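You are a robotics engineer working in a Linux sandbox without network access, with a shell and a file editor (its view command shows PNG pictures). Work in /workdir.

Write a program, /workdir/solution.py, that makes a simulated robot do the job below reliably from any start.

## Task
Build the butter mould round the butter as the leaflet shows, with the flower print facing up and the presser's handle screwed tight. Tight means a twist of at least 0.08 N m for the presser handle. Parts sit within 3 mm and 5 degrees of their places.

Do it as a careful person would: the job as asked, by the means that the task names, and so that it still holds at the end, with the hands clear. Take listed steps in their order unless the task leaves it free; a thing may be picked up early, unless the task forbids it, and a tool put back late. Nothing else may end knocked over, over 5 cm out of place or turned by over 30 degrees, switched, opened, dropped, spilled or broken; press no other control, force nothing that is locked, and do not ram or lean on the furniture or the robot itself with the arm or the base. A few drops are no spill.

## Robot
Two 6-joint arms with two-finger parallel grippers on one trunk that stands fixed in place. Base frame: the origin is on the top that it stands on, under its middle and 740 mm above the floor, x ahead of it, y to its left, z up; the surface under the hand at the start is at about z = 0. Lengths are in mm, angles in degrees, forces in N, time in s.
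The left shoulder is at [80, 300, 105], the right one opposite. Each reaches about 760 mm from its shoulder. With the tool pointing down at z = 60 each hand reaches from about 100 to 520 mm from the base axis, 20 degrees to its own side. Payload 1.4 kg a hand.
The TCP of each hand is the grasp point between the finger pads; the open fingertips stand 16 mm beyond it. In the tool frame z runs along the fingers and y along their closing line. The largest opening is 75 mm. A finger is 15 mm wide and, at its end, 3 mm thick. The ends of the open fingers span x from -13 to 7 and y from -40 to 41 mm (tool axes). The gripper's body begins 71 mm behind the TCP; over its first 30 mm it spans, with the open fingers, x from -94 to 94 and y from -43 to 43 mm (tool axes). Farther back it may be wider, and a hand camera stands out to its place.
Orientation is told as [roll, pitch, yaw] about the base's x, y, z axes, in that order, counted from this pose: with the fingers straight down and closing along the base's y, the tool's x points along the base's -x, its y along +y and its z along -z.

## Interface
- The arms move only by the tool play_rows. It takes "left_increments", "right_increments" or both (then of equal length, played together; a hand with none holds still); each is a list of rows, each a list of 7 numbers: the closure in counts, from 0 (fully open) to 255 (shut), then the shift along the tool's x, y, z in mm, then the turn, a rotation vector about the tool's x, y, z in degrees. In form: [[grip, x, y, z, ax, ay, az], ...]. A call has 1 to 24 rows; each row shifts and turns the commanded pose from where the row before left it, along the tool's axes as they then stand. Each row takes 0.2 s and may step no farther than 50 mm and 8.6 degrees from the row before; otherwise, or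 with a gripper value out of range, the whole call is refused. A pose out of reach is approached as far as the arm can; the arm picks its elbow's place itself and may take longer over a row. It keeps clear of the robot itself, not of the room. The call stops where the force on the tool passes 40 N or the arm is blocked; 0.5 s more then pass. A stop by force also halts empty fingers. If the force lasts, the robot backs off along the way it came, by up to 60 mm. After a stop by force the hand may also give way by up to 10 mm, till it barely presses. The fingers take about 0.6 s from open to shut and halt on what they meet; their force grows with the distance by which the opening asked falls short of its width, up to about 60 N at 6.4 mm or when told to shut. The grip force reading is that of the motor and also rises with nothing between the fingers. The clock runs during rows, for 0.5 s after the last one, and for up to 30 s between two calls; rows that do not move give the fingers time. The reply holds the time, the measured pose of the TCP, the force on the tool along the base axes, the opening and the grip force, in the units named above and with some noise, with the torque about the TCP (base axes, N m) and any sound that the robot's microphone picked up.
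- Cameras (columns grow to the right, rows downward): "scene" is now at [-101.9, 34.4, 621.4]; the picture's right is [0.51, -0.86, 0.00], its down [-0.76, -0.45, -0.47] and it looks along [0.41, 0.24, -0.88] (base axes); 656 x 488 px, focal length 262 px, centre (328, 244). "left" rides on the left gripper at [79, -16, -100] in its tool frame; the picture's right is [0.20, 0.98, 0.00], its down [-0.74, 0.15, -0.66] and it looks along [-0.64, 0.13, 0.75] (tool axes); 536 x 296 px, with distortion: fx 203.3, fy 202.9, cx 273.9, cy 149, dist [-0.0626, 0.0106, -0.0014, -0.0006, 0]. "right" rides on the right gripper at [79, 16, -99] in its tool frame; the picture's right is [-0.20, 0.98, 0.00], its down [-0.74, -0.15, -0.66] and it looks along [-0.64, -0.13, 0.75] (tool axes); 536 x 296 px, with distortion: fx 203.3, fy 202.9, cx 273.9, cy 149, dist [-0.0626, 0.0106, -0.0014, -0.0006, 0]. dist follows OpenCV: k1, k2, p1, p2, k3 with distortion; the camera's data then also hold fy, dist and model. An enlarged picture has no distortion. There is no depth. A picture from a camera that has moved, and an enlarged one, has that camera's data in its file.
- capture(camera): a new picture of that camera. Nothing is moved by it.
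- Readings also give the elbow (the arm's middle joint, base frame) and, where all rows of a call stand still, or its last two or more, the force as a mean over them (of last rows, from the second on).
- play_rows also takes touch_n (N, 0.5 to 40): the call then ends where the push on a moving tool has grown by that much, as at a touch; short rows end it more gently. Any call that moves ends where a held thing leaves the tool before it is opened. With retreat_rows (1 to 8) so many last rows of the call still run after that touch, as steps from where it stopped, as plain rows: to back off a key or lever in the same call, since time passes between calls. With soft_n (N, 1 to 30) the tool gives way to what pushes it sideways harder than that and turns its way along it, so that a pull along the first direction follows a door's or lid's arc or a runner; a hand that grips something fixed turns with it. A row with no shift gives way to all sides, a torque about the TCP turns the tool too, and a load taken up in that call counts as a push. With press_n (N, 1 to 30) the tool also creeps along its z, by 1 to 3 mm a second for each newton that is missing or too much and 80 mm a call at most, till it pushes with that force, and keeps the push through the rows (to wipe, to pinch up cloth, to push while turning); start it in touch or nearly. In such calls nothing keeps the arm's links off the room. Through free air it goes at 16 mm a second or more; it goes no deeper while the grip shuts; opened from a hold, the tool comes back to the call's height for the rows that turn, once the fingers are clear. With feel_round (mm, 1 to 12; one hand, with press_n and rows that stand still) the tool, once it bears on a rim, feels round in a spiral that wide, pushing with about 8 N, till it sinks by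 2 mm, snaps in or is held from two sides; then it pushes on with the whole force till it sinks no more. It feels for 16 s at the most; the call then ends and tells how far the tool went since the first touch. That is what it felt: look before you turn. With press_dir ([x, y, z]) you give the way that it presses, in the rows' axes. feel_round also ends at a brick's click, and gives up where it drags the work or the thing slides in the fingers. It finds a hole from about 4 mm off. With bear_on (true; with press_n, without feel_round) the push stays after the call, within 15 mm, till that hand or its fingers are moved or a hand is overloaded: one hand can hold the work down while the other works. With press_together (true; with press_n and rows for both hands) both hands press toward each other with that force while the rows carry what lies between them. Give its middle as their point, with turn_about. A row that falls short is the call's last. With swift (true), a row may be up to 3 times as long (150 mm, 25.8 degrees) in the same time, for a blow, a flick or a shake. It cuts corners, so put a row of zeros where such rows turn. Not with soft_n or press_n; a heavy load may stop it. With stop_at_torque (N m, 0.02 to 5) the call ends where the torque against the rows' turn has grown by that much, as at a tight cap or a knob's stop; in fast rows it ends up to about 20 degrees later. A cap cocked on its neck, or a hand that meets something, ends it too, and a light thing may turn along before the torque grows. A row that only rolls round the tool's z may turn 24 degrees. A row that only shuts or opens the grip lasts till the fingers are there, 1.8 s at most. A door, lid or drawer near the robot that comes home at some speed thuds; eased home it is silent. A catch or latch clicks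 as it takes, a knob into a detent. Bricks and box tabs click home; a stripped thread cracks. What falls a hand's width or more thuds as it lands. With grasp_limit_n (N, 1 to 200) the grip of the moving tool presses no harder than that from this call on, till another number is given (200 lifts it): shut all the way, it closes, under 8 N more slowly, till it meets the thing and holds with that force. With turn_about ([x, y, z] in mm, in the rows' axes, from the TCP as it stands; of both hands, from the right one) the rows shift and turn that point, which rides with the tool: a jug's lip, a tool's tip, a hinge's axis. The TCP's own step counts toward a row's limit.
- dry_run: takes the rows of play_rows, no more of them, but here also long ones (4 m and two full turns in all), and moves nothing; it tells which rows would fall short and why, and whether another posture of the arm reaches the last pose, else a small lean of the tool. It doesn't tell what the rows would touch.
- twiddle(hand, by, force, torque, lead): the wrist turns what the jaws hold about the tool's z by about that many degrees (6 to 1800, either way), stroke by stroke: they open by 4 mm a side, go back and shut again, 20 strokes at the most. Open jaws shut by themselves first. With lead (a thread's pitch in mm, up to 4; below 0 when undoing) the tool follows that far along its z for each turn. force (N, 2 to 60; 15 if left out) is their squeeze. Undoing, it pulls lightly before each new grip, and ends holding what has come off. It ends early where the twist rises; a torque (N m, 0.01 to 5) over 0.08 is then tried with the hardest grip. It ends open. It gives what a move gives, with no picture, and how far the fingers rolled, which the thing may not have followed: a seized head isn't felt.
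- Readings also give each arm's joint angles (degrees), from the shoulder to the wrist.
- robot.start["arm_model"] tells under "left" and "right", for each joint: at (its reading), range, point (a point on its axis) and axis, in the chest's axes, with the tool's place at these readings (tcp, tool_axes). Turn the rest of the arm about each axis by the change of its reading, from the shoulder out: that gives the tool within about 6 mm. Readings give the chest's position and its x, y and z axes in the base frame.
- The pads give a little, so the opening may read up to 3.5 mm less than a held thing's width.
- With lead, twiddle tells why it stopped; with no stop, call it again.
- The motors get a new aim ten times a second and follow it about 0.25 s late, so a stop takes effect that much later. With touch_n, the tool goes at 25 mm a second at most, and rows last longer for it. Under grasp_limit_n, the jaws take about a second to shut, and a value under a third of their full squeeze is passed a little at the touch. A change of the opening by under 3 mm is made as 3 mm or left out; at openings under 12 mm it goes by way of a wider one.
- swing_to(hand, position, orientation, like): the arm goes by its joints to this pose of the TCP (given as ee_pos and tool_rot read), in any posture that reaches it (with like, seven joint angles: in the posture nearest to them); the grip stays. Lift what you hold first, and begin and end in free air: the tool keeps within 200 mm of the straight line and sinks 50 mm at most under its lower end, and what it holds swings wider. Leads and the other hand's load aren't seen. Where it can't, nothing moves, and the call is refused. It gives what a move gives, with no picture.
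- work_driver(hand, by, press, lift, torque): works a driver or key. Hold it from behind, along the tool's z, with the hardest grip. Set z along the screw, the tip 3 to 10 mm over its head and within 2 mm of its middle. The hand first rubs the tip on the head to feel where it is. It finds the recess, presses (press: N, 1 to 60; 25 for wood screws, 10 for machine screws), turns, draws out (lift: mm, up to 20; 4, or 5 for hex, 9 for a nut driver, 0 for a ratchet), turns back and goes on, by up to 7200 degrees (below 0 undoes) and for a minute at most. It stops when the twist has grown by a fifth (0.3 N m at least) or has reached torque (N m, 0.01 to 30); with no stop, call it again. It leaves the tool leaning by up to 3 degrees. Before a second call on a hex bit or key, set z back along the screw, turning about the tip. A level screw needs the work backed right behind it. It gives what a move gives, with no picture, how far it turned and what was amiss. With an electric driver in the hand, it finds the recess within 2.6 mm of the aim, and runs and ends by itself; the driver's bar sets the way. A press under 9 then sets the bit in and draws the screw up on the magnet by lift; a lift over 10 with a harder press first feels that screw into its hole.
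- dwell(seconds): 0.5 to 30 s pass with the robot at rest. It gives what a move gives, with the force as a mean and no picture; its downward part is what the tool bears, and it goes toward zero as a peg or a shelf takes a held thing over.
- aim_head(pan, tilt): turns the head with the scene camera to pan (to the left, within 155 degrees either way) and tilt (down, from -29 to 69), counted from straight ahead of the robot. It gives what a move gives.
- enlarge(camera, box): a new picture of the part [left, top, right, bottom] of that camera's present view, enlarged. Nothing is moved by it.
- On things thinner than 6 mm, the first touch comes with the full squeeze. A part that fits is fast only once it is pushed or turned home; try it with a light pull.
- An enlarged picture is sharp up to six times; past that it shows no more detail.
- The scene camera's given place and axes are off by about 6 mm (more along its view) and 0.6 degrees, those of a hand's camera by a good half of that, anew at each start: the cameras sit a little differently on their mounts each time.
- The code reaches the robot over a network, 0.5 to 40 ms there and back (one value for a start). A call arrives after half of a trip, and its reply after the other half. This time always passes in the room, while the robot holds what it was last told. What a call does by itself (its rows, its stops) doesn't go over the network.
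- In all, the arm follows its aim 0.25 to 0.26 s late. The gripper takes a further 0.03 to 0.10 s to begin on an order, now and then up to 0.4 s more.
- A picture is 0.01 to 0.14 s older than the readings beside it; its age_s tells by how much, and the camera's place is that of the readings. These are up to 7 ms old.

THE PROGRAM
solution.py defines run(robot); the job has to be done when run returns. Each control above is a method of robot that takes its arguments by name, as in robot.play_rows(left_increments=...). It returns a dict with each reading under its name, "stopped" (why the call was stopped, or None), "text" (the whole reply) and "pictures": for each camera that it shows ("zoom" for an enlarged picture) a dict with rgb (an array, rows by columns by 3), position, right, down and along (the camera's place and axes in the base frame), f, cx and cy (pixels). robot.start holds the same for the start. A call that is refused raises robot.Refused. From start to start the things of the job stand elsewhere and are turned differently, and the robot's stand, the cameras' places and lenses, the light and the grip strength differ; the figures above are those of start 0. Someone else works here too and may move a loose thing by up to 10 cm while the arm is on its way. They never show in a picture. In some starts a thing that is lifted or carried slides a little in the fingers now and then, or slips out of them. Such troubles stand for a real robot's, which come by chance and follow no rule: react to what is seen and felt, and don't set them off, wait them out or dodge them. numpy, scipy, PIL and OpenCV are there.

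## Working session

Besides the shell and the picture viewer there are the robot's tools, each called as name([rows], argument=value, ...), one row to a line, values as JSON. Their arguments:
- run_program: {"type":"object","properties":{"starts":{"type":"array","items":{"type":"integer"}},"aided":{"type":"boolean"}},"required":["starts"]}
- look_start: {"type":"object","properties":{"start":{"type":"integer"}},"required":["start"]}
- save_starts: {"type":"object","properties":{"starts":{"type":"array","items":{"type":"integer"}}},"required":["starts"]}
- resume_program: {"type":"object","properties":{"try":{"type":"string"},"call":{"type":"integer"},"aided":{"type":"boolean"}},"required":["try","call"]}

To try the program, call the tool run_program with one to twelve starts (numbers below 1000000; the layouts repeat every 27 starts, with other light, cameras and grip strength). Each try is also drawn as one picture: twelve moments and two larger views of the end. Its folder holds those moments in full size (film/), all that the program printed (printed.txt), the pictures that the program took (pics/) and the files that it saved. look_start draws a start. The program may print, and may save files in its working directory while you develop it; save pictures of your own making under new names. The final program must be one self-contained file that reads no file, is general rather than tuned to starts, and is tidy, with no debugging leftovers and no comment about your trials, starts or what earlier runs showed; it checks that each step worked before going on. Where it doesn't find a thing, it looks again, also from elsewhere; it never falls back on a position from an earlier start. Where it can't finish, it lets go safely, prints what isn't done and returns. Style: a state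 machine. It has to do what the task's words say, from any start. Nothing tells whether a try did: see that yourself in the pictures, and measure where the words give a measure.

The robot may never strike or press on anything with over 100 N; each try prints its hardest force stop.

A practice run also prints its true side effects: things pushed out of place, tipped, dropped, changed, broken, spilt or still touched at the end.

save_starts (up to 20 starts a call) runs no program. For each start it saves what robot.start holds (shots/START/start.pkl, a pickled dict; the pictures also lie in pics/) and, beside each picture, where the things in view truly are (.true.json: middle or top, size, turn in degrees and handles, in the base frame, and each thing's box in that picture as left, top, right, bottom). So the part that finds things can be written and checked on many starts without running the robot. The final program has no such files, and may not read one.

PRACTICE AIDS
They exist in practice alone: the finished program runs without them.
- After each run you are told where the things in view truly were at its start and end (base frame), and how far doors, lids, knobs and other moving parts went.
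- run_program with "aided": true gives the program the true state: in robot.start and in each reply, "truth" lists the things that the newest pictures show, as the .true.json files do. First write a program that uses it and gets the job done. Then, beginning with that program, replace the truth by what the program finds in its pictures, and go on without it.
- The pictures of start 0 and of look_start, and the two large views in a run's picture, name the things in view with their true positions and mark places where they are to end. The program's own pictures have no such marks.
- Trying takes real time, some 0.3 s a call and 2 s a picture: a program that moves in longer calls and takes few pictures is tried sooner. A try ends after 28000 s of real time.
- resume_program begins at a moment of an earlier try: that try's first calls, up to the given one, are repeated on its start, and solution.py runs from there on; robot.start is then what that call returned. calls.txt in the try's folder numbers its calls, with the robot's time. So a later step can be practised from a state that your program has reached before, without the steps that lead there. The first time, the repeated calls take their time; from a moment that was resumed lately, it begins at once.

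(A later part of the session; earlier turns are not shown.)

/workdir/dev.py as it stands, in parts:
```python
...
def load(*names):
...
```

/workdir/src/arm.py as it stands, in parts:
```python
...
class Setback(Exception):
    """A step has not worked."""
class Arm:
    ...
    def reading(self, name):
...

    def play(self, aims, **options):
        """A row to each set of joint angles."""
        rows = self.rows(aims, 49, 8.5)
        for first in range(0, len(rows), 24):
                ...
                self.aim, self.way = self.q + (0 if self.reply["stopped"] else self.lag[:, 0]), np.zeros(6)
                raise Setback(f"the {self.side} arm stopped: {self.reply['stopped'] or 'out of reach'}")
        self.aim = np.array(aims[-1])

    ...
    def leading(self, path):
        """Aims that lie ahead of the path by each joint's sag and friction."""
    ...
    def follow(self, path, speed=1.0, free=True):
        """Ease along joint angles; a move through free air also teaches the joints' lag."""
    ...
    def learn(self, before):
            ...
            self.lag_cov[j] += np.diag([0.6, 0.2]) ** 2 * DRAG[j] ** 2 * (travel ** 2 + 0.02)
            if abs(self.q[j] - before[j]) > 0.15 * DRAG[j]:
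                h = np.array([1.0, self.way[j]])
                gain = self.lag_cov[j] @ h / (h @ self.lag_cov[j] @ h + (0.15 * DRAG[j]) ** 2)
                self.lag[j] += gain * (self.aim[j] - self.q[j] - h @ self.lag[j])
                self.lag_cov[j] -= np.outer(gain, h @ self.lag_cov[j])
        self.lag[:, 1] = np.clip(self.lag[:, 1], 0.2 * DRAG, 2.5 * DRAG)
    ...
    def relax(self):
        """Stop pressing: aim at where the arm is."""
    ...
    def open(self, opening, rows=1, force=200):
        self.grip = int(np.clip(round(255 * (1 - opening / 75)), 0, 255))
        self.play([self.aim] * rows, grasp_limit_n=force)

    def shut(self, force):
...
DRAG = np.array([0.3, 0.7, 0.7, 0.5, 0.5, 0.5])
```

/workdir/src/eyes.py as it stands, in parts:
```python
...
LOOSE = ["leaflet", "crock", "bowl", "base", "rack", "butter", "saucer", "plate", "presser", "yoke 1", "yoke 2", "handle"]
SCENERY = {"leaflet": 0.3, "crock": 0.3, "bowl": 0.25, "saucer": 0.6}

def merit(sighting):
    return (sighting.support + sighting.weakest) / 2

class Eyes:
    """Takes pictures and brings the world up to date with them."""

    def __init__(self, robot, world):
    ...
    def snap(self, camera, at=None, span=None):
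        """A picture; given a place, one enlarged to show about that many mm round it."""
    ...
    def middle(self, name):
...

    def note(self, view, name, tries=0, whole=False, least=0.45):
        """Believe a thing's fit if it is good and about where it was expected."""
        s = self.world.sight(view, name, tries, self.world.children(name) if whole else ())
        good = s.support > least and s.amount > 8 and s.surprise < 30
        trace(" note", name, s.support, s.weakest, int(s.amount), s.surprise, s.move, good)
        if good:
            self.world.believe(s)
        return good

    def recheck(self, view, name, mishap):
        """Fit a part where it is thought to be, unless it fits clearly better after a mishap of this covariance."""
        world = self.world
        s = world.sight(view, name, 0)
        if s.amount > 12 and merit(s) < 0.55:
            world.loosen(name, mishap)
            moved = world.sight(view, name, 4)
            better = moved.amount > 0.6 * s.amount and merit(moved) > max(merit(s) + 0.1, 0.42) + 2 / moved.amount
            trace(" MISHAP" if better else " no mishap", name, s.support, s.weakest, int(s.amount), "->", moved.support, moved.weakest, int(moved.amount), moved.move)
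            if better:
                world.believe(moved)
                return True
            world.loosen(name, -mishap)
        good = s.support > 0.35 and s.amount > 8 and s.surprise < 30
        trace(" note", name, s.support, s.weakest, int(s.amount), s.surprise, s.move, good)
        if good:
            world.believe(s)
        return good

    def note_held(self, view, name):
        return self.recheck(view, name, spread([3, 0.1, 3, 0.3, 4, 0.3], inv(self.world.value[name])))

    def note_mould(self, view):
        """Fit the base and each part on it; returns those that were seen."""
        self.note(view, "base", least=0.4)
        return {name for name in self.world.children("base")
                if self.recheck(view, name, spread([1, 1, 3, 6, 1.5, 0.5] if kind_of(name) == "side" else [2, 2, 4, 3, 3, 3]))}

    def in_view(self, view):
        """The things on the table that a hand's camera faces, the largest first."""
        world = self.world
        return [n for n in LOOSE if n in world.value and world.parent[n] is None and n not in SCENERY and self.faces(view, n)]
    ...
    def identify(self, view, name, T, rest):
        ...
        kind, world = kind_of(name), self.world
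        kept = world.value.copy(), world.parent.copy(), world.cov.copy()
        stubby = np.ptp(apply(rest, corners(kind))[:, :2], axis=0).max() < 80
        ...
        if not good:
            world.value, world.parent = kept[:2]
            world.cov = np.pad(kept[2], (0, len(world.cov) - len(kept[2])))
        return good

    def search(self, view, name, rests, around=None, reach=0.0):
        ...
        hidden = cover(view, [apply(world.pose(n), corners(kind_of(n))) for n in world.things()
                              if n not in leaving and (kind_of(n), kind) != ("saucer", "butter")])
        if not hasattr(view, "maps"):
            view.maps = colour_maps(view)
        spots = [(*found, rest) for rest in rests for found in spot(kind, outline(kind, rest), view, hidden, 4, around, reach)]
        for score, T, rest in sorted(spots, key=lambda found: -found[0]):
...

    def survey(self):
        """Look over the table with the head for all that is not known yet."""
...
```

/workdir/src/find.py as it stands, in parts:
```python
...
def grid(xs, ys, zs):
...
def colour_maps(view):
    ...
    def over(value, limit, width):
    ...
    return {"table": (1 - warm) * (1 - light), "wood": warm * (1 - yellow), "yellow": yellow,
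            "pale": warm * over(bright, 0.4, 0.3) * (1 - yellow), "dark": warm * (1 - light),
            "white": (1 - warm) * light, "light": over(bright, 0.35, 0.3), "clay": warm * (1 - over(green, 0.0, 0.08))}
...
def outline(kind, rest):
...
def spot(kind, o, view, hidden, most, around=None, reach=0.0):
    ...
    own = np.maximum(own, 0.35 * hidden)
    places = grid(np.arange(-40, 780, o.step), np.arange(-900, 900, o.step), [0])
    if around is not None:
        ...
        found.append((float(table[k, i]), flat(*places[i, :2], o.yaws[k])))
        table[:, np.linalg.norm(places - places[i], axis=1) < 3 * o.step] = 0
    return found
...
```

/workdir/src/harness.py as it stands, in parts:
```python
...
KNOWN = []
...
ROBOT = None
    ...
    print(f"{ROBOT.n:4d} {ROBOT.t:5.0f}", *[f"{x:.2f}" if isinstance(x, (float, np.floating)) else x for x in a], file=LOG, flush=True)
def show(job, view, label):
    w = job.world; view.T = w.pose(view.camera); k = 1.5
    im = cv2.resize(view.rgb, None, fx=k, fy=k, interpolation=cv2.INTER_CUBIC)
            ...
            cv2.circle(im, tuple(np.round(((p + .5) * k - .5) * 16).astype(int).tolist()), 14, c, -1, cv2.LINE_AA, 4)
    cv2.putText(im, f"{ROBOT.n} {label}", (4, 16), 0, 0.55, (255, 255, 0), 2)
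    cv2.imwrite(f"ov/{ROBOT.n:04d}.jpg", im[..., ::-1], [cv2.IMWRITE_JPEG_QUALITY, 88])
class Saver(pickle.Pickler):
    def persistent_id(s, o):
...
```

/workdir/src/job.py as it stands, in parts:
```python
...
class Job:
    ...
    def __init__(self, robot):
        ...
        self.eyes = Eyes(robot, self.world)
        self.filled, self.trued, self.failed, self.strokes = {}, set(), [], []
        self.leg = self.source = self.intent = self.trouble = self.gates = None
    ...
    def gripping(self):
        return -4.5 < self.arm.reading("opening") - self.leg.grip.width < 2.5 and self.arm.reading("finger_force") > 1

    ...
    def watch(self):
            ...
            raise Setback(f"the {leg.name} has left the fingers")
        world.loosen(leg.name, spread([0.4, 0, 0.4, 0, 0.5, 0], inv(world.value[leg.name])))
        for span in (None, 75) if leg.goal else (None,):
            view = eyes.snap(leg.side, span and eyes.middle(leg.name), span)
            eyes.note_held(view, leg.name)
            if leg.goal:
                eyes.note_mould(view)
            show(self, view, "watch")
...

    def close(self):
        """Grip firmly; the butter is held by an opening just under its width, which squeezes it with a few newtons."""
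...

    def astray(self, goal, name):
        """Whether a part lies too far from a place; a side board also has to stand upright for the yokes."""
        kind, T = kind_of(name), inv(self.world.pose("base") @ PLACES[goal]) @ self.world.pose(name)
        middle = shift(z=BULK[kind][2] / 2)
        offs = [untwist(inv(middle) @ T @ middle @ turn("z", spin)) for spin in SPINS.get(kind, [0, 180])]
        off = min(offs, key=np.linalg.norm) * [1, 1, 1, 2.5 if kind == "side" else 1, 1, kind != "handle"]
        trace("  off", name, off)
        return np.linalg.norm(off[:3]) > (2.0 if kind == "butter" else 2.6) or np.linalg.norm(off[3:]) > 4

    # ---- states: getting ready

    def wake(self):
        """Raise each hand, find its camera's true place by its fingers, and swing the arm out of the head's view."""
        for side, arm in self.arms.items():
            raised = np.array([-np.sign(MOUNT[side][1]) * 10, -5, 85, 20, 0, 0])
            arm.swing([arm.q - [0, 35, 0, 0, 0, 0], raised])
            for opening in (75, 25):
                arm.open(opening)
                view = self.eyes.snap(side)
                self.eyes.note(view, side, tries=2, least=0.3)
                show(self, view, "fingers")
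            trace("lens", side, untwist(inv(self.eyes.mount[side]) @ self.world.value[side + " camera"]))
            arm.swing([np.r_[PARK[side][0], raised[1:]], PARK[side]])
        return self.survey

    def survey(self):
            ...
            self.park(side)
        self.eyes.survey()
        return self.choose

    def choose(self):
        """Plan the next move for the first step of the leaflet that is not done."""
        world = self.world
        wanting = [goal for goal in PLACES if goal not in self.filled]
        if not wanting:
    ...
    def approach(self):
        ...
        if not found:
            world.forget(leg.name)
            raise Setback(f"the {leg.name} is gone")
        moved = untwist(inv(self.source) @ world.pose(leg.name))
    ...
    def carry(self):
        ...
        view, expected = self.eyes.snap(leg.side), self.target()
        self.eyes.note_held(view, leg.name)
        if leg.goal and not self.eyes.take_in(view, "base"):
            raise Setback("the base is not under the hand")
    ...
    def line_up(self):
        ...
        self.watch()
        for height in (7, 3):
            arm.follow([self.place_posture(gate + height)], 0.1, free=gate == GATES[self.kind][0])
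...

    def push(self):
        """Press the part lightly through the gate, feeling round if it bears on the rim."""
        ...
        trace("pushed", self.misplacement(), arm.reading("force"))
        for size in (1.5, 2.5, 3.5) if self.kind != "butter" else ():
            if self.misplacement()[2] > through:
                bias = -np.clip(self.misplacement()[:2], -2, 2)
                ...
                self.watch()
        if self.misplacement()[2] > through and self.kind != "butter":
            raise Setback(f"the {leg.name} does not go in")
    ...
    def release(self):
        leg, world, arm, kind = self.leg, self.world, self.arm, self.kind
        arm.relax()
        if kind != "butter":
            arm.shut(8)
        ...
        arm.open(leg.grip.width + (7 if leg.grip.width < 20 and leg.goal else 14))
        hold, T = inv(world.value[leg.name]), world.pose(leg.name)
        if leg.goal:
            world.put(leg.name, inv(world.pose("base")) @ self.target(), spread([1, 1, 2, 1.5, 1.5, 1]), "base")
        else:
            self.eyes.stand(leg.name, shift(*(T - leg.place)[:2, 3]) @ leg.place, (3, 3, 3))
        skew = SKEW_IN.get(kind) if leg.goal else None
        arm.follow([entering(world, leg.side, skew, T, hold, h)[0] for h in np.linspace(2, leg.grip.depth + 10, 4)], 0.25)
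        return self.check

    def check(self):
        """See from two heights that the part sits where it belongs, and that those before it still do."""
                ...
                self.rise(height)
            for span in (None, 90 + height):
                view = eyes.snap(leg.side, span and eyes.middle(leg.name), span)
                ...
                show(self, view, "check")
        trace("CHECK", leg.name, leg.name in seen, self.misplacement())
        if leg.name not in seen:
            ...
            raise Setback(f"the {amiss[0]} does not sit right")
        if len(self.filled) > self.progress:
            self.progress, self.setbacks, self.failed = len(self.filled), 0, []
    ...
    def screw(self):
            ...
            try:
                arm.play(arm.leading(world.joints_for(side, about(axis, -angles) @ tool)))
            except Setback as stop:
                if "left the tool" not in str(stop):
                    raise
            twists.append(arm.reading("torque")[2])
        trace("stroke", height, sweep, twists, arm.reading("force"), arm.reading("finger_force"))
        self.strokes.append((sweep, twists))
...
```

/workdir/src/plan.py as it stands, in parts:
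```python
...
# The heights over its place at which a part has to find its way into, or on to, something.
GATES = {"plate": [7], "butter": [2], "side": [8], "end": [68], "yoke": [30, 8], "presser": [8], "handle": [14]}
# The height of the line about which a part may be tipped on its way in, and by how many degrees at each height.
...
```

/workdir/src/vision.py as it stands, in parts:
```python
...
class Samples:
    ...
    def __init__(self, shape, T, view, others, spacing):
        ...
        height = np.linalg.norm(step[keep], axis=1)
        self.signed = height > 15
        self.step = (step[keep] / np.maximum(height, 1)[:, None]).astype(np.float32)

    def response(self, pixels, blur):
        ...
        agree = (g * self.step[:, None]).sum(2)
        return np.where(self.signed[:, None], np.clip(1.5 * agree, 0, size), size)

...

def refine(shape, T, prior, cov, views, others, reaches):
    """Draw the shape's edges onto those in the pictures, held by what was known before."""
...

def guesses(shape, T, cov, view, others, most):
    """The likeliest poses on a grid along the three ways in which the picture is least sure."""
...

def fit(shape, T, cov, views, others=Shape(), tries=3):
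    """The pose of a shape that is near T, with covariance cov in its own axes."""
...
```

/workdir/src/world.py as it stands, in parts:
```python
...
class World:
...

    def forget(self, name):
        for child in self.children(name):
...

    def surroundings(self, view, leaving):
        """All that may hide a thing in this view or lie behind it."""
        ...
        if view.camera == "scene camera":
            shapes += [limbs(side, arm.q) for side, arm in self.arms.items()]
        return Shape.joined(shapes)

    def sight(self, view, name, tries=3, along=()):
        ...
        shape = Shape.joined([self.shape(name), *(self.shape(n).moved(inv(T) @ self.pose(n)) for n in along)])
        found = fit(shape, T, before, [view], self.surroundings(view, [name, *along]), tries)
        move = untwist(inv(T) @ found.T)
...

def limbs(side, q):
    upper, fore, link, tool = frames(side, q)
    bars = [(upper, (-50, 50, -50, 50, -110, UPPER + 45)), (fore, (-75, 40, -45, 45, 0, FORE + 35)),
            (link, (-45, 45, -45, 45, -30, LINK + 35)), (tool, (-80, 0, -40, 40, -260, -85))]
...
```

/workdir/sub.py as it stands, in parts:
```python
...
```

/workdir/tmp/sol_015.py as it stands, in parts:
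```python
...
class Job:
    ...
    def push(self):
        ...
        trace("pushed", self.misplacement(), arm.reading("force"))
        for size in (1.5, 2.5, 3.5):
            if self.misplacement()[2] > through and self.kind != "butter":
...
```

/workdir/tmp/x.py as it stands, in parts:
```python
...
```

View /workdir/tmp/a.png

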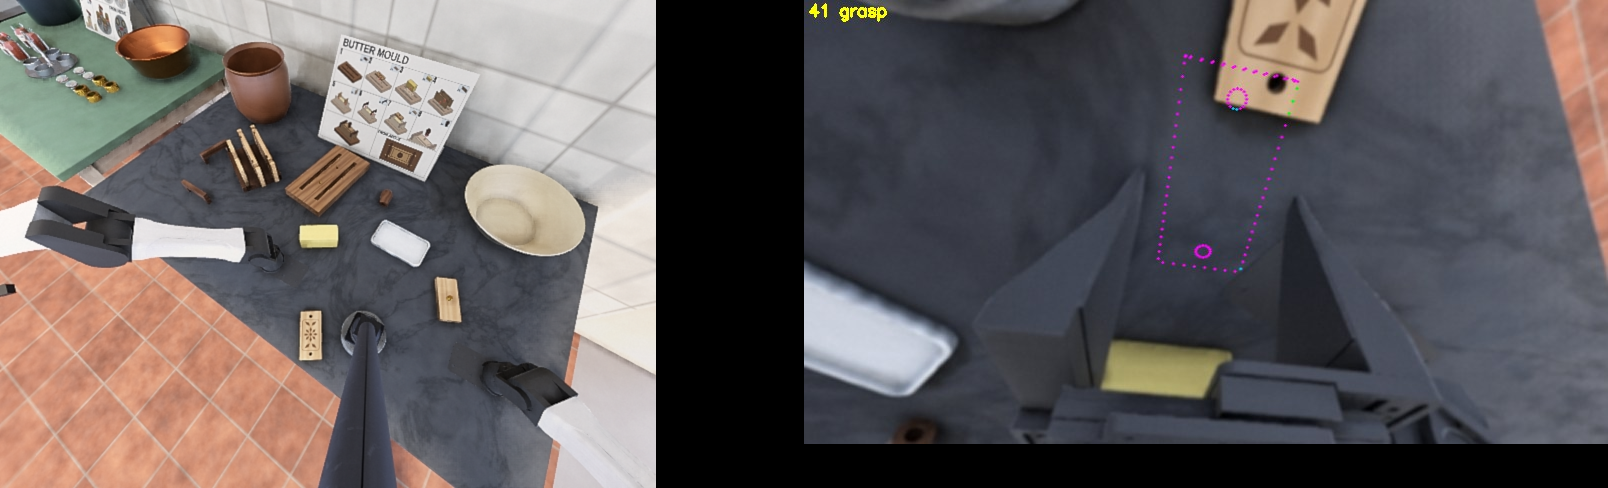

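```bash
cd /workdir
cp -r src src_v3
python3 - <<'E'
from sub import *
sub('vision','''        self.signed = height > 15
''','''        self.unsigned = np.interp(height, [15, 30, 60], [1, 0.7, 0]).astype(np.float32)
        self.scale = view.f / np.linalg.norm(points[keep] - eye, axis=1)
''')
sub('vision','''        return np.where(self.signed[:, None], np.clip(1.5 * agree, 0, size), size)''','''        return np.clip(1.5 * agree, self.unsigned[:, None] * size, size)''')
between('vision','def refine(','def guesses(','''def refine(shape, T, prior, cov, view, others, reaches):
    """Draw the shape's edges onto those in the picture, held by what was known before; a whole edge may be a little off."""
    known = np.linalg.inv(cov + 1e-8 * np.eye(6))
    for reach in reaches:
        s = Samples(shape, T, view, others, 7.0)
        if not len(s.edge):
            return Fit(T, cov, 0.0, 0.0, 0.0)
        J = (s.motion(T) * s.normals[:, :, None]).sum(1)
        noise = (0.7 + 0.2 * reach) ** 2 + np.bincount(s.edge, s.weight)[s.edge] * (0.15 * s.scale) ** 2
        reach = np.hypot(reach, 0.6 * s.scale.mean())
        for _ in range(2):
            offset, trust = s.offsets(T, reach)
            away, move = untwist(inv(prior) @ T), np.zeros(6)
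            for scale in np.array([0.6, 0.4, 0.3, 0.25]) * reach:
                w = s.weight * trust / (1 + ((offset - J @ move) / scale) ** 2) ** 2 / noise
                info = known + J.T @ (w[:, None] * J)
                move = np.linalg.solve(info, J.T @ (w * offset) - known @ away)
            T = T @ twist(move)
    met = s.weight * trust * np.exp(-0.5 * ((offset - J @ move) / np.hypot(1.2, 0.3 * s.scale)) ** 2)
    borne, due = (J[:, :3].T @ (w[:, None] * J[:, :3]) + 3 * np.mean(J[:, :3] ** 2) * np.eye(3) for w in (met, s.weight))
    weakest = np.linalg.eigvals(np.linalg.solve(due, borne)).real.min()
    return Fit(T, np.linalg.inv(info), met.sum() / s.weight.sum(), s.weight.sum(), weakest)


''')
between('vision','def fit(',None,'''def fit(shape, T, cov, view, others, tries):
    """The pose of a shape that is near T, with covariance cov in its own axes."""
    doubt = np.sqrt(np.trace(cov[:3, :3]) + np.trace(cov[3:, 3:]) / 3) * view.f / max(np.linalg.norm((T - view.T)[:3, 3]), 80)
    if tries and doubt > 3:
        rough = [refine(shape, start, T, cov, view, others, (9, 5, 3)) for start in guesses(shape, T, cov, view, others, tries)]
        start = max(rough, key=lambda f: f.support * np.sqrt(f.amount)).T
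    else:
        start = refine(shape, T, T, cov, view, others, (np.clip(2.5 * doubt, 4, 10),)).T
    return refine(shape, start, T, cov, view, others, (4, 2.5))
''')
sub('world','before, [view], self','before, view, self')
sub('world','''    def forget(self, name):''','''    def saved(self):
        return self.value.copy(), self.parent.copy(), self.cov.copy(), self.seen_at.copy()

    def restore(self, saved):
        self.value, self.parent, cov, self.seen_at = (part.copy() for part in saved)
        self.cov = np.pad(cov, (0, len(self.cov) - len(cov)))

    def forget(self, name):''')
sub('world','''            shapes += [limbs(side, arm.q) for side, arm in self.arms.items()]
''','''            shapes += [Shape().solid(box_planes(box), "hand").moved(T) for T, box in self.limbs()]
''')
between('world','\n\ndef limbs(',None,'')
sub('world','''    def surroundings(self''','''    def limbs(self):
        """Boxes round the mast and the arms, down to the hands' motors and cameras."""
        boxes = [(turn("y", -10), (-28, 28, -28, 28, 0, 480))]
        for side, arm in self.arms.items():
            upper, fore, link, tool = frames(side, arm.q + self.value[side + " joints"])
            boxes += [(shift(*MOUNT[side]) @ turn("z", arm.q[0]), (-42, 60, -42, 42, -105, 38)), (upper, (-34, 34, -34, 34, 0, UPPER)),
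                      (upper, (-45, 50, -50, 50, UPPER - 70, UPPER + 45)), (fore, (-75, 40, -45, 45, 0, FORE + 35)),
                      (link, (-100, 45, -45, 45, -30, LINK + 35)), (tool, (-80, -8, -36, 36, -200, -85)),
                      (tool, (-8, 103, -32, 32, -125, -92))]
        return boxes

    def surroundings(self''')
between('eyes','    def note(self','    def in_view(','''    def note(self, view, name, tries=0, whole=False, least=0.45):
        """Believe a thing's fit if it is good and about where it was expected."""
        s = self.world.sight(view, name, tries, self.world.children(name) if whole else ())
        trace(" note", view.camera[0], name, s.support, s.weakest, int(s.amount), s.surprise, s.move, credible(s, least))
        if credible(s, least):
            self.world.believe(s)
        return credible(s, least)

    def weigh(self, views, name, tries):
        """Fit a part to these pictures in turn, and tell how well the outcome agrees with all of them."""
        for view in views:
            self.note(view, name, tries, least=0.35)
        sightings = [self.world.sight(view, name, 0) for view in views]
        weights = np.array([min(s.amount, 40) for s in sightings])
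        return (weights @ [(s.support + s.weakest) / 2 for s in sightings] + 0.38 * 10) / (weights.sum() + 10)

    def recheck(self, views, name, mishap):
        """Fit a part where it is thought to be, unless it fits clearly better after a mishap of this covariance."""
        world = self.world
        before = world.saved()
        outcomes = [(self.weigh(views, name, 0), world.saved())]
        for order in (views, views[::-1]) if outcomes[0][0] < 0.55 else ():
            world.restore(before)
            world.loosen(name, mishap)
            outcomes.append((self.weigh(order, name, 4) - 0.12, world.saved()))
        best = max(outcomes, key=lambda outcome: outcome[0])
        world.restore((best if best[0] > 0.35 else outcomes[0])[1])
        trace(" MISHAP" if best is not outcomes[0] and best[0] > 0.35 else " no mishap", name, np.array([o[0] for o in outcomes]), untwist(inv(before[0][name]) @ world.value[name]))
        return best[0] > 0.35

    def note_held(self, views, name):
        self.world.loosen(name, spread([0.3, 0, 0.3, 0, 0.3, 0], inv(self.world.value[name])))
        return self.recheck(views, name, spread([3, 0.1, 3, 0.3, 4, 0.3], inv(self.world.value[name])))

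    def note_mould(self, views, latest=None):
        """Fit the base and the parts on it, of which the boards may have been knocked; returns those that were seen."""
        world = self.world
        world.loosen("base", spread([0.2, 0.2, 0, 0, 0, 0.1]))
        if not sum(self.note(view, "base", 1, least=0.4) for view in views):
            raise Setback("the base has been moved")
        seen = set()
        for name in world.children("base"):
            side = kind_of(name) == "side"
            if name in ("plate", "butter") and name != latest:
                self.note(views[0], name)
                continue
            world.loosen(name, spread([0.1, 0.1, 0, 0.3, 0, 0]))
            if self.recheck(views, name, spread([1, 1, 3, 6, 1.5, 0.5] if side else [2, 2, 4, 3, 3, 3])):
                seen.add(name)
        return seen

    def views(self, side, name, span=75):
        """Pictures of a part from a hand, as a whole and close up, and from the head."""
        return [self.snap(side), self.snap(side, self.middle(name), span), self.snap("scene", self.middle(name), 210)]

''')
between('eyes','def merit(','\n\nclass Eyes','''def credible(sighting, least):
    return sighting.support > least and sighting.amount > 8 and sighting.surprise < 30
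''')
sub('eyes','kept = world.value.copy(), world.parent.copy(), world.cov.copy()','kept = world.saved()')
sub('eyes','''            world.value, world.parent = kept[:2]
            world.cov = np.pad(kept[2], (0, len(world.cov) - len(kept[2])))
''','''            world.restore(kept)
''')
sub('eyes','''(kind_of(n), kind) != ("saucer", "butter")])
''','''(kind_of(n), kind) != ("saucer", "butter")]
                       + [apply(T, grid(*np.reshape(box, (3, 2)))) for T, box in world.limbs()])
''')
sub('find','''"pale": warm * over(bright, 0.4, 0.3) * (1 - yellow)''','''"pale": warm * over(bright, 0.4, 0.3)''')
sub('find','np.arange(-40, 780, o.step)','np.arange(-110, 780, o.step)')
E
cat tmp/s1.py | head -50; ls runs/025_start44/pics | sed -n '1,60p' | grep json | tr '\n' ' '; head -20 runs/025_start44/calls.txt | tr '\n' ';'
```

```text
exec(open('dev.py').read()); exec(load('find','arm','world','eyes'))
KIND={'butter mould base':'base','flower print plate':'plate','chilled butter block':'butter','grooved side board':'side','end board':'end','clamping yoke':'yoke','presser plate':'presser','presser handle':'handle','milk setting bowl':'bowl','butter saucer':'saucer','leaflet':'leaflet','board rack':'rack','cream crock':'crock'}
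def trace(*a):
    if len(sys.argv)>1: print('   ',*[round(x,2) if isinstance(x,float) else x for x in a])
class Fake:
    def __init__(s,n):
        s.S=pickle.load(open(f'runs/008_start{n}/shots.pkl','rb')); s.start=pickle.load(open(f'shots/{n}/start.pkl','rb')); s.r=s.S['wide']
    def capture(s,camera): return s.r
    def enlarge(s,camera,box):
        w=s.r['pictures']['scene']; k=656/(box[2]-box[0]); out=np.zeros((488,656,3),np.uint8)
        z=dict(w,f=w['f']*k,cx=(w['cx']-box[0])*k,cy=(w['cy']-box[1])*k)
        for i in range(3):
            for j in range(3):
                t=s.S[i,j]; a=z['f']/t['f']
                M=np.array([[a,0,z['cx']-.5-a*(t['cx']-.5)],[0,a,z['cy']-.5-a*(t['cy']-.5)]])
                m=cv2.warpAffine(np.ones((488,656),np.uint8),M,(656,488),flags=cv2.INTER_NEAREST); m=cv2.dilate(m,np.ones((3,3),np.uint8))>0
                out[m]=cv2.warpAffine(t['rgb'],M,(656,488),flags=cv2.INTER_CUBIC,borderMode=cv2.BORDER_REPLICATE)[m]
        z['rgb']=out; return dict(s.r,pictures={'zoom':z})
if __name__=='__main__':
  for n in [int(a) for a in sys.argv[1:]] or (0,8,9,13,14,17,22,24):
    t0=time.time(); r=Fake(n); arms={s:Arm(r,s) for s in MOUNT}; w=World(arms,r.start); e=Eyes(r,w)
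    arms['left'].q=np.array([135.,45,35,60,0,0]);arms['right'].q=np.array([-135.,45,35,60,0,0]); e.survey()
    out=[]
    for x in json.load(open(f'shots/{n}/pics/000_scene.true.json'))['things']:
        k=KIND[x['name']]; c=[(np.linalg.norm(e.middle(m)[:2]-x['centre'][:2]),m) for m in w.things() if kind_of(m)==k]
        if k in('side','end'): continue
        if not c: out.append(k+':MISSING'); continue
        d,m=min(c); T=w.pose(m)@(inv(LYING) if k=='handle' else np.eye(4))
        out.append(f"{k}:{d:.0f}/{wrap(yaw_of(T)-x['yaw']-(90 if k=='yoke' else 0),360 if k in('rack','handle') else 180):.0f}")
    print(n,' '.join(out),f'{time.time()-t0:.0f}s')
    pickle.dump((w.value,w.parent),open(f'tmp/survey{n}.pkl','wb'))
000_left.json 000_right.json 000_scene.json 004_left.json 006_left.json 013_right.json 015_right.json 019_scene.json 020_zoom.json 021_zoom.json 022_zoom.json 023_zoom.json 024_zoom.json 025_zoom.json 026_zoom.json 027_zoom.json 028_zoom.json 029_zoom.json 030_zoom.json 031_zoom.json 032_zoom.json 033_scene.json 034_zoom.json 035_zoom.json 036_zoom.json 037_zoom.json 038_scene.json 039_zoom.json 040_zoom.json 041_zoom.json 1 4.8 s play_rows;2 5.5 s play_rows;3 5.5 s capture;4 6.7 s play_rows;5 6.7 s capture;6 12.0 s play_rows;7 15.5 s play_rows;8 18.9 s play_rows;9 19.6 s play_rows;10 19.6 s capture;11 20.8 s play_rows;12 20.8 s capture;13 26.1 s play_rows;14 29.6 s play_rows;15 29.6 s capture;16 30.0 s enlarge;17 30.5 s enlarge;18 31.6 s enlarge;19 31.9 s enlarge;20 32.1 s enlarge;
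```

```bash
cd /workdir; cat dev.py | head -20; sed -n 1,25p tmp/p1.py
```

```text
import pickle, json, time, glob, sys
def load(*names):
    src=''.join(open(f'/workdir/src/{n}.py').read() for n in names)
    return src
exec(load('head','kin','shape','vision','parts'))
np.set_printoptions(precision=2,suppress=True,linewidth=170)
def draw(view, items, others=None, k=2, crop=None):
    im=cv2.resize(view.rgb,None,fx=k,fy=k,interpolation=cv2.INTER_CUBIC)
    for n,(shape,T) in enumerate(items):
        o=Shape.joined([s.moved(t) for m,(s,t) in enumerate(items) if m!=n]+([others] if others else []))
        s=Samples(shape,T,view,o,5.0)
        if not len(s.edge): continue
        off,tr=s.offsets(T,2.5)
        for p,o_,t in zip(s.pixels,off,tr):
            c=(0,255,0) if abs(o_)<0.8 and t>.3 else ((0,200,255) if t>.3 else (255,0,255))
            cv2.circle(im,tuple(np.round(((p+.5)*k-.5)*16).astype(int).tolist()),16,c,-1,cv2.LINE_AA,4)
    return im
def save(ims,path,cols=2):
    w=max(i.shape[1] for i in ims);h=max(i.shape[0] for i in ims)
    W=np.zeros((h*((len(ims)+cols-1)//cols),w*cols,3),np.uint8)
exec(open('dev.py').read()); exec(load('find','arm','world','eyes','plan'))
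KIND={'butter mould base':'base','flower print plate':'plate','chilled butter block':'butter','grooved side board':'side','end board':'end','clamping yoke':'yoke','presser plate':'presser','presser handle':'handle','milk setting bowl':'bowl','butter saucer':'saucer','leaflet':'leaflet','board rack':'rack','cream crock':'crock'}
def truth_world(n):
    class R: start=pickle.load(open(f'shots/{n}/start.pkl','rb'))
    arms={s:Arm(R,s) for s in MOUNT}; w=World(arms,R.start); seen=set(); c=0
    for f in glob.glob(f'shots/{n}/pics/*.true.json'):
        for x in json.load(open(f))['things']:
            k=KIND[x['name']]; key=(k,*x['centre'])
            if key in seen or k in('side','end'): continue
            seen.add(key); T=flat(*x['centre'][:2],x['yaw']+{'yoke':90,'handle':-90,'leaflet':180}.get(k,0))
            if k=='yoke': c+=1; k=f'yoke {c}'
            w.put(k,T@(LYING if k=='handle' else shift(z=x['foot_top_z'][0]+3*(k=='base'))),np.eye(6))
    for b,T in IN_RACK.items(): w.put(b,T,np.eye(6),'rack')
    return w
free=lambda p:(p[:,0]>60).all() and (np.abs(p[:,1])<500).all()
if __name__=='__main__':
  for n in [int(a) for a in sys.argv[1:]] or range(27):
    w=truth_world(n); out=[]; t0=time.time(); busy=None; filled=set(); done=set()
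    for kind in ('plate','butter','side','side','end','end','yoke','yoke','presser','handle'):
        names=[m for m in w.things() if kind_of(m)==kind and m not in done]
        goals={g:w.pose('base')@T for g,T in PLACES.items() if kind_of(g)==kind and g not in filled}
        if not names: out.append(kind[:2]+':?'); continue
        s=kind[:2]+':'
        for _ in range(4):
            leg=choose_leg(w,names,goals,busy,free,lambda s,q:True)
```

```bash
cd /workdir; cat > tmp/c1.py <<'E'
__name__='x'; exec(open('tmp/p1.py').read())
from PIL import Image
def pic(f):
    d=json.load(open(f[:-4]+'.json')); d=d.get('camera',d) if 'f' not in d else d; d['rgb']=np.array(Image.open(f).convert('RGB')); return d
cases=[(n,n,None) for n in [*range(27),*range(5000,5020)]]+[(d,int(d.split('start')[1])%27,sorted(glob.glob(d+'/pics/*scene.png'))[1]) for d in sorted(glob.glob('runs/025_*'))]
bad={}
for label,n,f in cases:
    w=truth_world(n); v=View(pic(f) if f else pickle.load(open(f'shots/{n}/start.pkl','rb'))['pictures']['scene']); v.maps=colour_maps(v)
    if f: w.arms['left'].q=np.array([135.,60,25,30,0,0]); w.arms['right'].q=np.array([-135.,60,25,30,0,0])
    hulls=[apply(T,grid(*np.reshape(b,(3,2)))) for T,b in w.limbs()]+[apply(w.pose(s),grid([-94,6],[-60,60],[-85,0])) for s in MOUNT]
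    arms=cover(v,hulls); out=[]
    for name in LOOSE:
        if name not in w.value: continue
        k=kind_of(name); me=apply(w.pose(name),corners(k)); m=cover(v,[me]); hid=(m*arms).sum()/max(m.sum(),1)
        mid=me.mean(0) if k!='leaflet' else w.pose(name)[:3,3]
        if hid<0.5 and v.covers(v.project(me)).mean()>0.6:
            sp=spot(k,outline(k,USUAL_REST.get(k,np.eye(4))),v,cover(v,hulls),4)
            ok=[(i,s) for i,(s,T) in enumerate(sp) if np.linalg.norm(T[:2,3]-mid[:2])<(45 if k in SCENERY else 30)]
            if not ok or ok[0][1]<SCENERY.get(k,0.3) or (k in SCENERY and ok[0][0]>0): out.append(f"{k}(hid {hid:.1f} {ok[0] if ok else None and 0} top {sp[0][0] if sp else 0:.2f})"); bad[k]=bad.get(k,0)+1
        if k!='butter' or 1: hulls.append(me)
    if out: print(label,*[__import__('re').sub(r'(\.\d\d)\d+',r'\1',o) for o in out])
print(bad)
E
time python3 tmp/c1.py
```

```text
0 leaflet(hid 0.5 (3, 0.27) top 0.36)
1 saucer(hid 0.0 None top 0.32)
2 saucer(hid 0.0 None top 0.35) yoke(hid 0.0 None top 0.78)
5 leaflet(hid 0.2 (1, 0.44) top 0.46)
6 leaflet(hid 0.3 None top 0.38)
9 leaflet(hid 0.4 (1, 0.43) top 0.44)
16 saucer(hid 0.0 (1, 0.17) top 0.21)
20 leaflet(hid 0.5 (1, 0.37) top 0.38)
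21 leaflet(hid 0.2 (2, 0.38) top 0.42)
26 saucer(hid 0.0 None top 0.33)
5000 leaflet(hid 0.2 (1, 0.42) top 0.42)
5001 leaflet(hid 0.3 None top 0.32)
5005 handle(hid 0.0 None top 0.99)
5007 yoke(hid 0.3 None top 0.76)
5011 saucer(hid 0.0 None top 0.21)
5015 leaflet(hid 0.5 (1, 0.38) top 0.39)
runs/025_start42 bowl(hid 0.0 None top 0.33)
runs/025_start43 saucer(hid 0.0 None top 0.30)
{'leaflet': 9, 'saucer': 6, 'yoke': 2, 'handle': 1, 'bowl': 1}
real	0m44.679s
user	0m57.398s
sys	0m0.611s
```

```bash
cd /workdir; python3 - <<'E'
from sub import *
sub('find','< 3 * o.step] = 0','< max(3 * o.step, 25)] = 0')
sub('eyes','view, hidden, 4, around','view, hidden, 6, around')
sub('arm','''    def play(self, aims, **options):
        """A row to each set of joint angles."""
''','''    def play(self, aims, slipping=False, **options):
        """A row to each set of joint angles; where the fingers are expected to slip, that is no setback."""
''')
sub('arm','''                raise Setback(f"the {self.side} arm stopped''','''                if slipping and "left the tool" in (self.reply["stopped"] or ""):
                    return
                raise Setback(f"the {self.side} arm stopped''')
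sub('arm','self.play([self.aim] * rows, grasp_limit_n=force)','self.play([self.aim] * rows, True, grasp_limit_n=force)')
sub('job','''            try:
                arm.play(arm.leading(world.joints_for(side, about(axis, -angles) @ tool)))
            except Setback as stop:
                if "left the tool" not in str(stop):
                    raise
''','''            arm.play(arm.leading(world.joints_for(side, about(axis, -angles) @ tool)), slipping=True)
''')
sub('arm','''            if abs(self.q[j] - before[j]) > 0.15 * DRAG[j]:
                h = np.array([1.0, self.way[j]])
''','''            h = np.array([1.0, self.way[j]])
            short = self.aim[j] - self.q[j] - h @ self.lag[j]
            if abs(self.q[j] - before[j]) > 0.15 * DRAG[j] or short * self.way[j] > 0:
''')
sub('arm','gain * (self.aim[j] - self.q[j] - h @ self.lag[j])','gain * short')
between('eyes','    def survey(self):',None,'''    def review(self, wide):
        """Forget what the head no longer sees where it was; base and rack are looked for with all that they hold."""
        world = self.world
        for name in sorted(world.things(), key=lambda n: world.parent[n] is not None):
            if name not in SCENERY and world.parent[name] in (None, "rack"):
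                world.loosen(name, spread([1, 1, 0, 0, 0, 0], inv(world.pose(name))))
                s = world.sight(self.snap("scene", self.middle(name), 2.2 * BULK[kind_of(name)][0] + 90), name, 2)
                trace("review", name, s.support, int(s.amount), s.surprise, s.move)
                if credible(s, 0.4):
                    world.believe(s)
                elif world.children(name):
                    self.search(wide, name, [USUAL_REST.get(name, np.eye(4))])
                elif s.amount > 15:
                    world.forget(name)

    def survey(self):
        """Look over the table with the head: is all still where it was, and where is what is not known yet?"""
        world = self.world
        view = self.snap("scene")
        view.maps = colour_maps(view)
        self.review(view)
        for name in LOOSE:
            if name in world.value:
                continue
            if name == "rack":
                for board in IN_RACK.keys() - world.value.keys():
                    world.put(board, IN_RACK[board], spread([2, 0.6, 0.2, 1, 0.1, 0.3]), "rack")
            if not self.search(view, name, [USUAL_REST.get(kind_of(name), np.eye(4))]):
                world.forget(name)
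        self.table = self.table or view
''')
between('job','        world.loosen(leg.name, spread([0.4','    def close(self)','''        views = eyes.views(leg.side, leg.name)
        if leg.goal:
            eyes.note_mould(views)
        eyes.note_held(views, leg.name)
        show(self, views, "watch")
        trace("watch", self.misplacement(), "in hand", untwist(world.value[leg.name] @ leg.spin @ leg.grip.T))

''')
sub('job','self.eyes.note_held(view, leg.name)\n        if leg.goal','if leg.goal')
between('job','        for height in (7, 3):','    def push(self):','''        for height in (7, 3, 3, 3, 3):
            for _ in range(3):
                arm.follow([self.place_posture(gate + height)], 0.1, free=gate == GATES[self.kind][0])
                trace("  fk ", self.misplacement(), arm.aim - arm.q)
                if np.hypot(*self.misplacement()[:2]) < 0.2 * height:
                    break
            self.watch()
            if height == 3 and np.hypot(*self.misplacement()[:2]) < 0.9:
                break
        return self.release if self.kind == "butter" else self.push

''')
sub('plan','"butter": [2]','"butter": [-1.5]')
sub('job','''(1.5, 2.5, 3.5) if self.kind != "butter" else ():''','(1.5, 2.5, 3.5):')
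sub('job',''' > through and self.kind != "butter":''',' > through:')
between('job','''        arm.relax()
        if kind != "butter":''','        else:\n            self.eyes.stand','''        hold, T = inv(world.value[leg.name]), world.pose(leg.name)
        if kind != "butter":
            arm.relax()
            arm.shut(8)
        arm.open(leg.grip.width + 2.5, force=8)
        arm.open(leg.grip.width + (7 if leg.grip.width < 20 and leg.goal else 14))
        if leg.goal:
            x, y, _, _, _, yaw = self.misplacement() * (kind == "butter")
            world.put(leg.name, inv(world.pose("base")) @ self.target() @ flat(x, y, yaw), seated(kind), "base")
''')
sub('eyes','def credible(','''def seated(kind):
    """The play that a part has in its place."""
    return spread([0.8, 0.6, 0.2, 1.2 if BULK[kind][1] < 10 else 0.2, 0.2, 0.7])


def credible(''')
between('job','            for span in (None, 90 + height):','        trace("CHECK"','''            views = eyes.views(leg.side, leg.name, 90 + height)
            if leg.goal:
                seen |= eyes.note_mould(views, leg.name)
            elif eyes.weigh(views, leg.name, 1) > 0.4:
                seen.add(leg.name)
            show(self, views, "check")
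''')
between('job','''        if leg.goal:
            self.filled[leg.goal] = leg.name''','        if len(self.filled) > self.progress','''        self.take_stock()
        if leg.goal and leg.goal not in self.filled:
            raise Setback(f"the {leg.name} does not sit right")
''')
sub('job','''            world.forget(leg.name)
            raise Setback(f"the {leg.name} is not where it was put")''','''            self.lose()
            raise Setback(f"the {leg.name} is not where it was put")''')
between('job','    def astray(self','    # ---- states: getting ready','''    def astray(self, goal, name):
        """How far a part is from a place, as a share of what the job allows; a side board has to be upright for the yokes."""
        kind, middle = kind_of(name), shift(z=BULK[kind_of(name)][2] / 2)
        T = inv(PLACES[goal] @ middle) @ self.world.value[name] @ middle
        off = min((untwist(T @ turn("z", spin)) for spin in SPINS.get(kind, [0, 180])), key=np.linalg.norm)
        trace("  off", name, off) if np.linalg.norm(off) < 20 else 0
        return max(np.linalg.norm(off[:3]) / 3, np.linalg.norm(off[3:]) / (2.5 if kind == "side" else 5))

    def take_stock(self):
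        """Which places are filled, going by where the parts were last seen; what is shut in by later parts has to stay."""
        world = self.world
        kept = {"plate": "butter", "butter": "side", "presser": "handle", "handle": "handle"}
        kinds = {kind_of(n) for n in world.things() if world.parent[n] in ("base", "presser")}
        filled = {goal: name for goal, name in self.filled.items() if kept.get(goal) in kinds}
        for goal in PLACES:
            for name in world.children("base"):
                if kind_of(name) == kind_of(goal) and self.astray(goal, name) < (1 if goal in self.filled else 0.7 + 0.05 * self.setbacks):
                    filled[goal] = name
        self.filled = filled

    def lose(self):
        self.lost[self.leg.name] = self.eyes.middle(self.leg.name)
        self.world.forget(self.leg.name)

''')
sub('job','self.filled, self.trued, self.failed, self.strokes = {}, set(), [], []','self.filled, self.lost, self.trued, self.failed, self.strokes = {}, {}, set(), [], []')
sub('job','''        self.eyes.survey()
''','''        self.eyes.survey()
        for name, place in self.lost.items():
            if name not in self.world.value:
                seats = [self.seat(goal) for goal in PLACES if kind_of(goal) == kind_of(name) and goal not in self.filled]
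                self.eyes.seek(name, place, seats)
        self.take_stock()
''')
sub('job','''            world.forget(leg.name)
        world.loosen(leg.side''','''            self.lose()
        if not self.carrying() and self.arm.reading("opening") > 4 and self.arm.reading("finger_force") > 1:
            self.arm.open(self.arm.reading("opening") + 8, 3, 8)
        world.loosen(leg.side''')
sub('job','''        return -4.5 < self.arm.reading("opening") - self.leg.grip.width < 2.5 and self.arm.reading("finger_force") > 1''',
'''        narrowest, width = 0.7 * self.leg.grip.width, self.leg.grip.width
        return narrowest < self.arm.reading("opening") < width + 2.5 and self.arm.reading("finger_force") > 1''')
open('/workdir/src/eyes.py','a').write('''
    def seek(self, name, place, seats):
        """Find a part that has fallen near this place, maybe into one of these seats."""
        world, parent = self.world, "presser" if name == "handle" else "base"
        view = self.snap("scene", np.r_[place[:2], 30], 380)
        trace("SEEK", name, place)
        for T in seats:
            world.put(name, inv(world.pose(parent)) @ T, seated(kind_of(name)), parent)
            if self.weigh([self.snap("scene", self.middle(name), 210)], name, 1) > 0.5:
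                return
        world.forget(name)
''')
sub('harness','''def show(job, view, label):
''','''def show(job, view, label, n=None):
    if isinstance(view, list):
        for k, v in enumerate(view): show(job, v, label, ROBOT.n - len(view) + 1 + k)
        return compare(job, label)
    n = n or ROBOT.n
''')
sub('harness','''f"{ROBOT.n} {label}"''','''f"{n} {label}"''')
sub('harness','''f"ov/{ROBOT.n:04d}.jpg"''','''f"ov/{n:04d}.jpg"''')
sub('harness','class Saver(','''def compare(job, label):
    base = [t for t in KNOWN if t[0] == "base"]; name = job.leg.name
    if base and job.leg.goal and name in job.world.value:
        B = job.world.pose("base"); yaw = yaw_of(B) + wrap(base[-1][4] - yaw_of(B), 180)
        est = apply(inv(B) @ job.world.pose(name), [0, 0, 14.5 if name == "presser" else BULK[kind_of(name)][2] / 2])
        d = [(est - apply(inv(flat(*base[-1][1:3], yaw, 3)), t[1:4]), t[5]) for t in KNOWN if t[0] == kind_of(name)]
        if d: e, tilt = min(d[-2:], key=lambda x: np.linalg.norm(x[0])); trace("  ERR", label, kind_of(name), e, "tilt", float(np.degrees(np.arccos(min(job.world.pose(name)[2, 2], 1)))), tilt)
class Saver(''')
E
grep -n 'for board in' -A2 src/eyes.py; python3 build.py dev - - tmp/x.py
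```

```text
225:                for board in IN_RACK.keys() - world.value.keys():
226-                    world.put(board, IN_RACK[board], spread([2, 0.6, 0.2, 1, 0.1, 0.3]), "rack")
227-            if not self.search(view, name, [USUAL_REST.get(kind_of(name), np.eye(4))]):
2043 lines
```

```bash
cd /workdir; sed -i 's/for board in IN_RACK.keys() - world.value.keys():/for board in sorted(IN_RACK.keys() - world.value.keys()):/' src/eyes.py; python3 build.py dev - - tmp/x.py; timeout 300 python3 tmp/s1.py 2>&1 | tail -8 | cut -c1-170
```

```text
2043 lines
0 base:10/-0 plate:7/-0 butter:9/0 yoke:10/0 yoke:9/-0 presser:7/0 handle:8/-90 bowl:2/-86 saucer:7/-3 leaflet:0/1 rack:9/-0 5s
8 base:5/0 plate:4/1 butter:5/-0 yoke:6/0 yoke:6/-0 presser:4/0 handle:3/-89 bowl:4/-78 rack:6/0 saucer:1/-2 5s
9 base:4/-0 plate:9/-0 butter:6/-1 yoke:3/-0 yoke:3/0 presser:7/-1 handle:9/-91 saucer:6/3 leaflet:5/-1 crock:4/87 rack:4/-0 5s
13 base:4/-1 plate:3/0 butter:2/-0 yoke:4/-0 yoke:4/0 presser:4/-0 handle:3/-92 crock:14/76 saucer:10/-1 rack:4/0 leaflet:18/-3 4s
14 base:1/0 plate:2/1 butter:3/0 yoke:3/1 yoke:3/0 presser:5/0 handle:4/-90 saucer:3/-1 crock:13/-90 rack:2/0 leaflet:6/-1 bowl:3/-90 5s
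17 base:5/0 plate:4/-0 butter:5/0 yoke:5/-1 yoke:4/0 presser:3/0 handle:4/-90 bowl:14/-76 saucer:8/-0 rack:4/-0 5s
22 base:6/0 plate:6/-0 butter:6/-0 yoke:6/0 yoke:6/-1 presser:6/-0 handle:6/-90 rack:6/-0 saucer:4/-1 bowl:7/-90 crock:9/-90 leaflet:26/1 5s
24 base:4/0 plate:2/-0 butter:4/-0 yoke:4/-0 yoke:5/0 presser:4/-1 handle:3/-90 rack:4/0 crock:9/78 saucer:7/1 leaflet:2/-2 5s
```

run_program(starts=[37,44], aided=true)

```text
start 37: the program ran to its end; ended at 4 s after 3 calls; force stops 0; side effects: none; picture: runs/027_start37/film.png
truly, at the start (base frame, mm): butter mould base middle [301.0, -212.0, 18.0], turned 178.0 degrees; flower print plate middle [79.0, -611.0, 6.0], turned -68.0 degrees; chilled butter block middle [243.0, -376.0, 24.0], turned -156.0 degrees; grooved side board middle [370.0, 47.0, 46.0], turned -68.0 degrees; end board middle [302.0, -31.0, 42.0], turned 22.0 degrees; clamping yoke middle [292.0, 244.0, 21.0], turned -88.0 degrees; grooved side board middle [327.0, 30.0, 46.0], turned -68.0 degrees; end board middle [267.0, 56.0, 42.0], turned 22.0 degrees; clamping yoke middle [164.0, -77.0, 21.0], turned -134.0 degrees; presser plate middle [237.0, -694.0, 15.0], turned -92.0 degrees; presser handle middle [206.0, -542.0, 17.0], turned 12.0 degrees; leaflet middle [610.0, -365.0, 133.0], turned -91.0 degrees; butter saucer middle [335.0, -520.0, 6.0], turned -89.0 degrees; board rack middle [327.0, 30.0, 11.0], turned -68.0 degrees; cream crock middle [584.0, 203.0, 97.0], turned -89.0 degrees
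truly, at the end (base frame, mm): butter mould base middle [301.0, -212.0, 18.0], turned 178.0 degrees; flower print plate middle [79.0, -611.0, 6.0], turned -68.0 degrees; chilled butter block middle [243.0, -376.0, 24.0], turned -156.0 degrees; grooved side board middle [370.0, 47.0, 46.0], turned -68.0 degrees; end board middle [302.0, -31.0, 42.0], turned 22.0 degrees; clamping yoke middle [292.0, 244.0, 21.0], turned -88.0 degrees; grooved side board middle [327.0, 30.0, 46.0], turned -68.0 degrees; end board middle [267.0, 56.0, 42.0], turned 22.0 degrees; clamping yoke middle [164.0, -77.0, 21.0], turned -134.0 degrees; presser plate middle [237.0, -694.0, 15.0], turned -92.0 degrees; presser handle middle [206.0, -542.0, 17.0], turned 12.0 degrees; leaflet middle [610.0, -365.0, 133.0], turned -91.0 degrees; butter saucer middle [335.0, -520.0, 6.0], turned -89.0 degrees; cream crock middle [584.0, 203.0, 97.0], turned -89.0 degrees; board rack middle [327.0, 30.0, 11.0], turned -68.0 degrees
Traceback (most recent call last):
  File "solution.py", line 2037, in run
    job = Job(ROBOT); job.run(job.wake)
                      ~~~~~~~^^^^^^^^^^
  File "solution.py", line 1501, in run
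    state = state()
  File "solution.py", line 1648, in wake
    show(self, view, "fingers")
    ~~~~^^^^^^^^^^^^^^^^^^^^^^^
  File "solution.py", line 2005, in show
    cv2.imwrite(f"ov/{n:04d}.jpg", im[..., ::-1], [cv2.IMWRITE_JPEG_QUALITY, 88])
                     ^^^^^^^
ValueError: Unknown format code 'd' for object of type 'str'

start 44: the program ran to its end; ended at 6 s after 3 calls; force stops 0; side effects: none; picture: runs/027_start44/film.png
truly, at the start (base frame, mm): butter mould base middle [442.0, 178.0, 18.0], turned 64.0 degrees; flower print plate middle [205.0, 63.0, 6.0], turned -67.0 degrees; chilled butter block middle [265.0, 182.0, 24.0], turned -112.0 degrees; grooved side board middle [553.0, 455.0, 46.0], turned -101.0 degrees; end board middle [454.0, 427.0, 42.0], turned -11.0 degrees; clamping yoke middle [321.0, 567.0, 21.0], turned 27.0 degrees; grooved side board middle [508.0, 464.0, 46.0], turned -101.0 degrees; end board middle [472.0, 519.0, 42.0], turned -11.0 degrees; clamping yoke middle [221.0, 404.0, 21.0], turned 173.0 degrees; presser plate middle [130.0, -106.0, 15.0], turned 139.0 degrees; presser handle middle [357.0, -189.0, 17.0], turned -71.0 degrees; milk setting bowl middle [531.0, -328.0, 42.0], turned -104.0 degrees; butter saucer middle [348.0, -46.0, 6.0], turned -104.0 degrees; board rack middle [508.0, 464.0, 11.0], turned -101.0 degrees
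truly, at the end (base frame, mm): butter mould base middle [442.0, 178.0, 18.0], turned 64.0 degrees; flower print plate middle [205.0, 63.0, 6.0], turned -67.0 degrees; chilled butter block middle [265.0, 182.0, 24.0], turned -112.0 degrees; grooved side board middle [553.0, 455.0, 46.0], turned -101.0 degrees; end board middle [454.0, 427.0, 42.0], turned -11.0 degrees; clamping yoke middle [321.0, 567.0, 21.0], turned 27.0 degrees; grooved side board middle [508.0, 464.0, 46.0], turned -101.0 degrees; end board middle [472.0, 519.0, 42.0], turned -11.0 degrees; clamping yoke middle [221.0, 404.0, 21.0], turned 173.0 degrees; presser plate middle [130.0, -106.0, 15.0], turned 139.0 degrees; presser handle middle [357.0, -189.0, 17.0], turned -71.0 degrees; milk setting bowl middle [531.0, -328.0, 42.0], turned -104.0 degrees; butter saucer middle [348.0, -46.0, 6.0], turned -104.0 degrees; leaflet middle [683.0, 212.0, 133.0], turned -109.0 degrees; board rack middle [508.0, 464.0, 11.0], turned -101.0 degrees
Traceback (most recent call last):
  File "solution.py", line 2037, in run
    job = Job(ROBOT); job.run(job.wake)
                      ~~~~~~~^^^^^^^^^^
  File "solution.py", line 1501, in run
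    state = state()
  File "solution.py", line 1648, in wake
    show(self, view, "fingers")
    ~~~~^^^^^^^^^^^^^^^^^^^^^^^
  File "solution.py", line 2005, in show
    cv2.imwrite(f"ov/{n:04d}.jpg", im[..., ::-1], [cv2.IMWRITE_JPEG_QUALITY, 88])
                     ^^^^^^^
ValueError: Unknown format code 'd' for object of type 'str'
```

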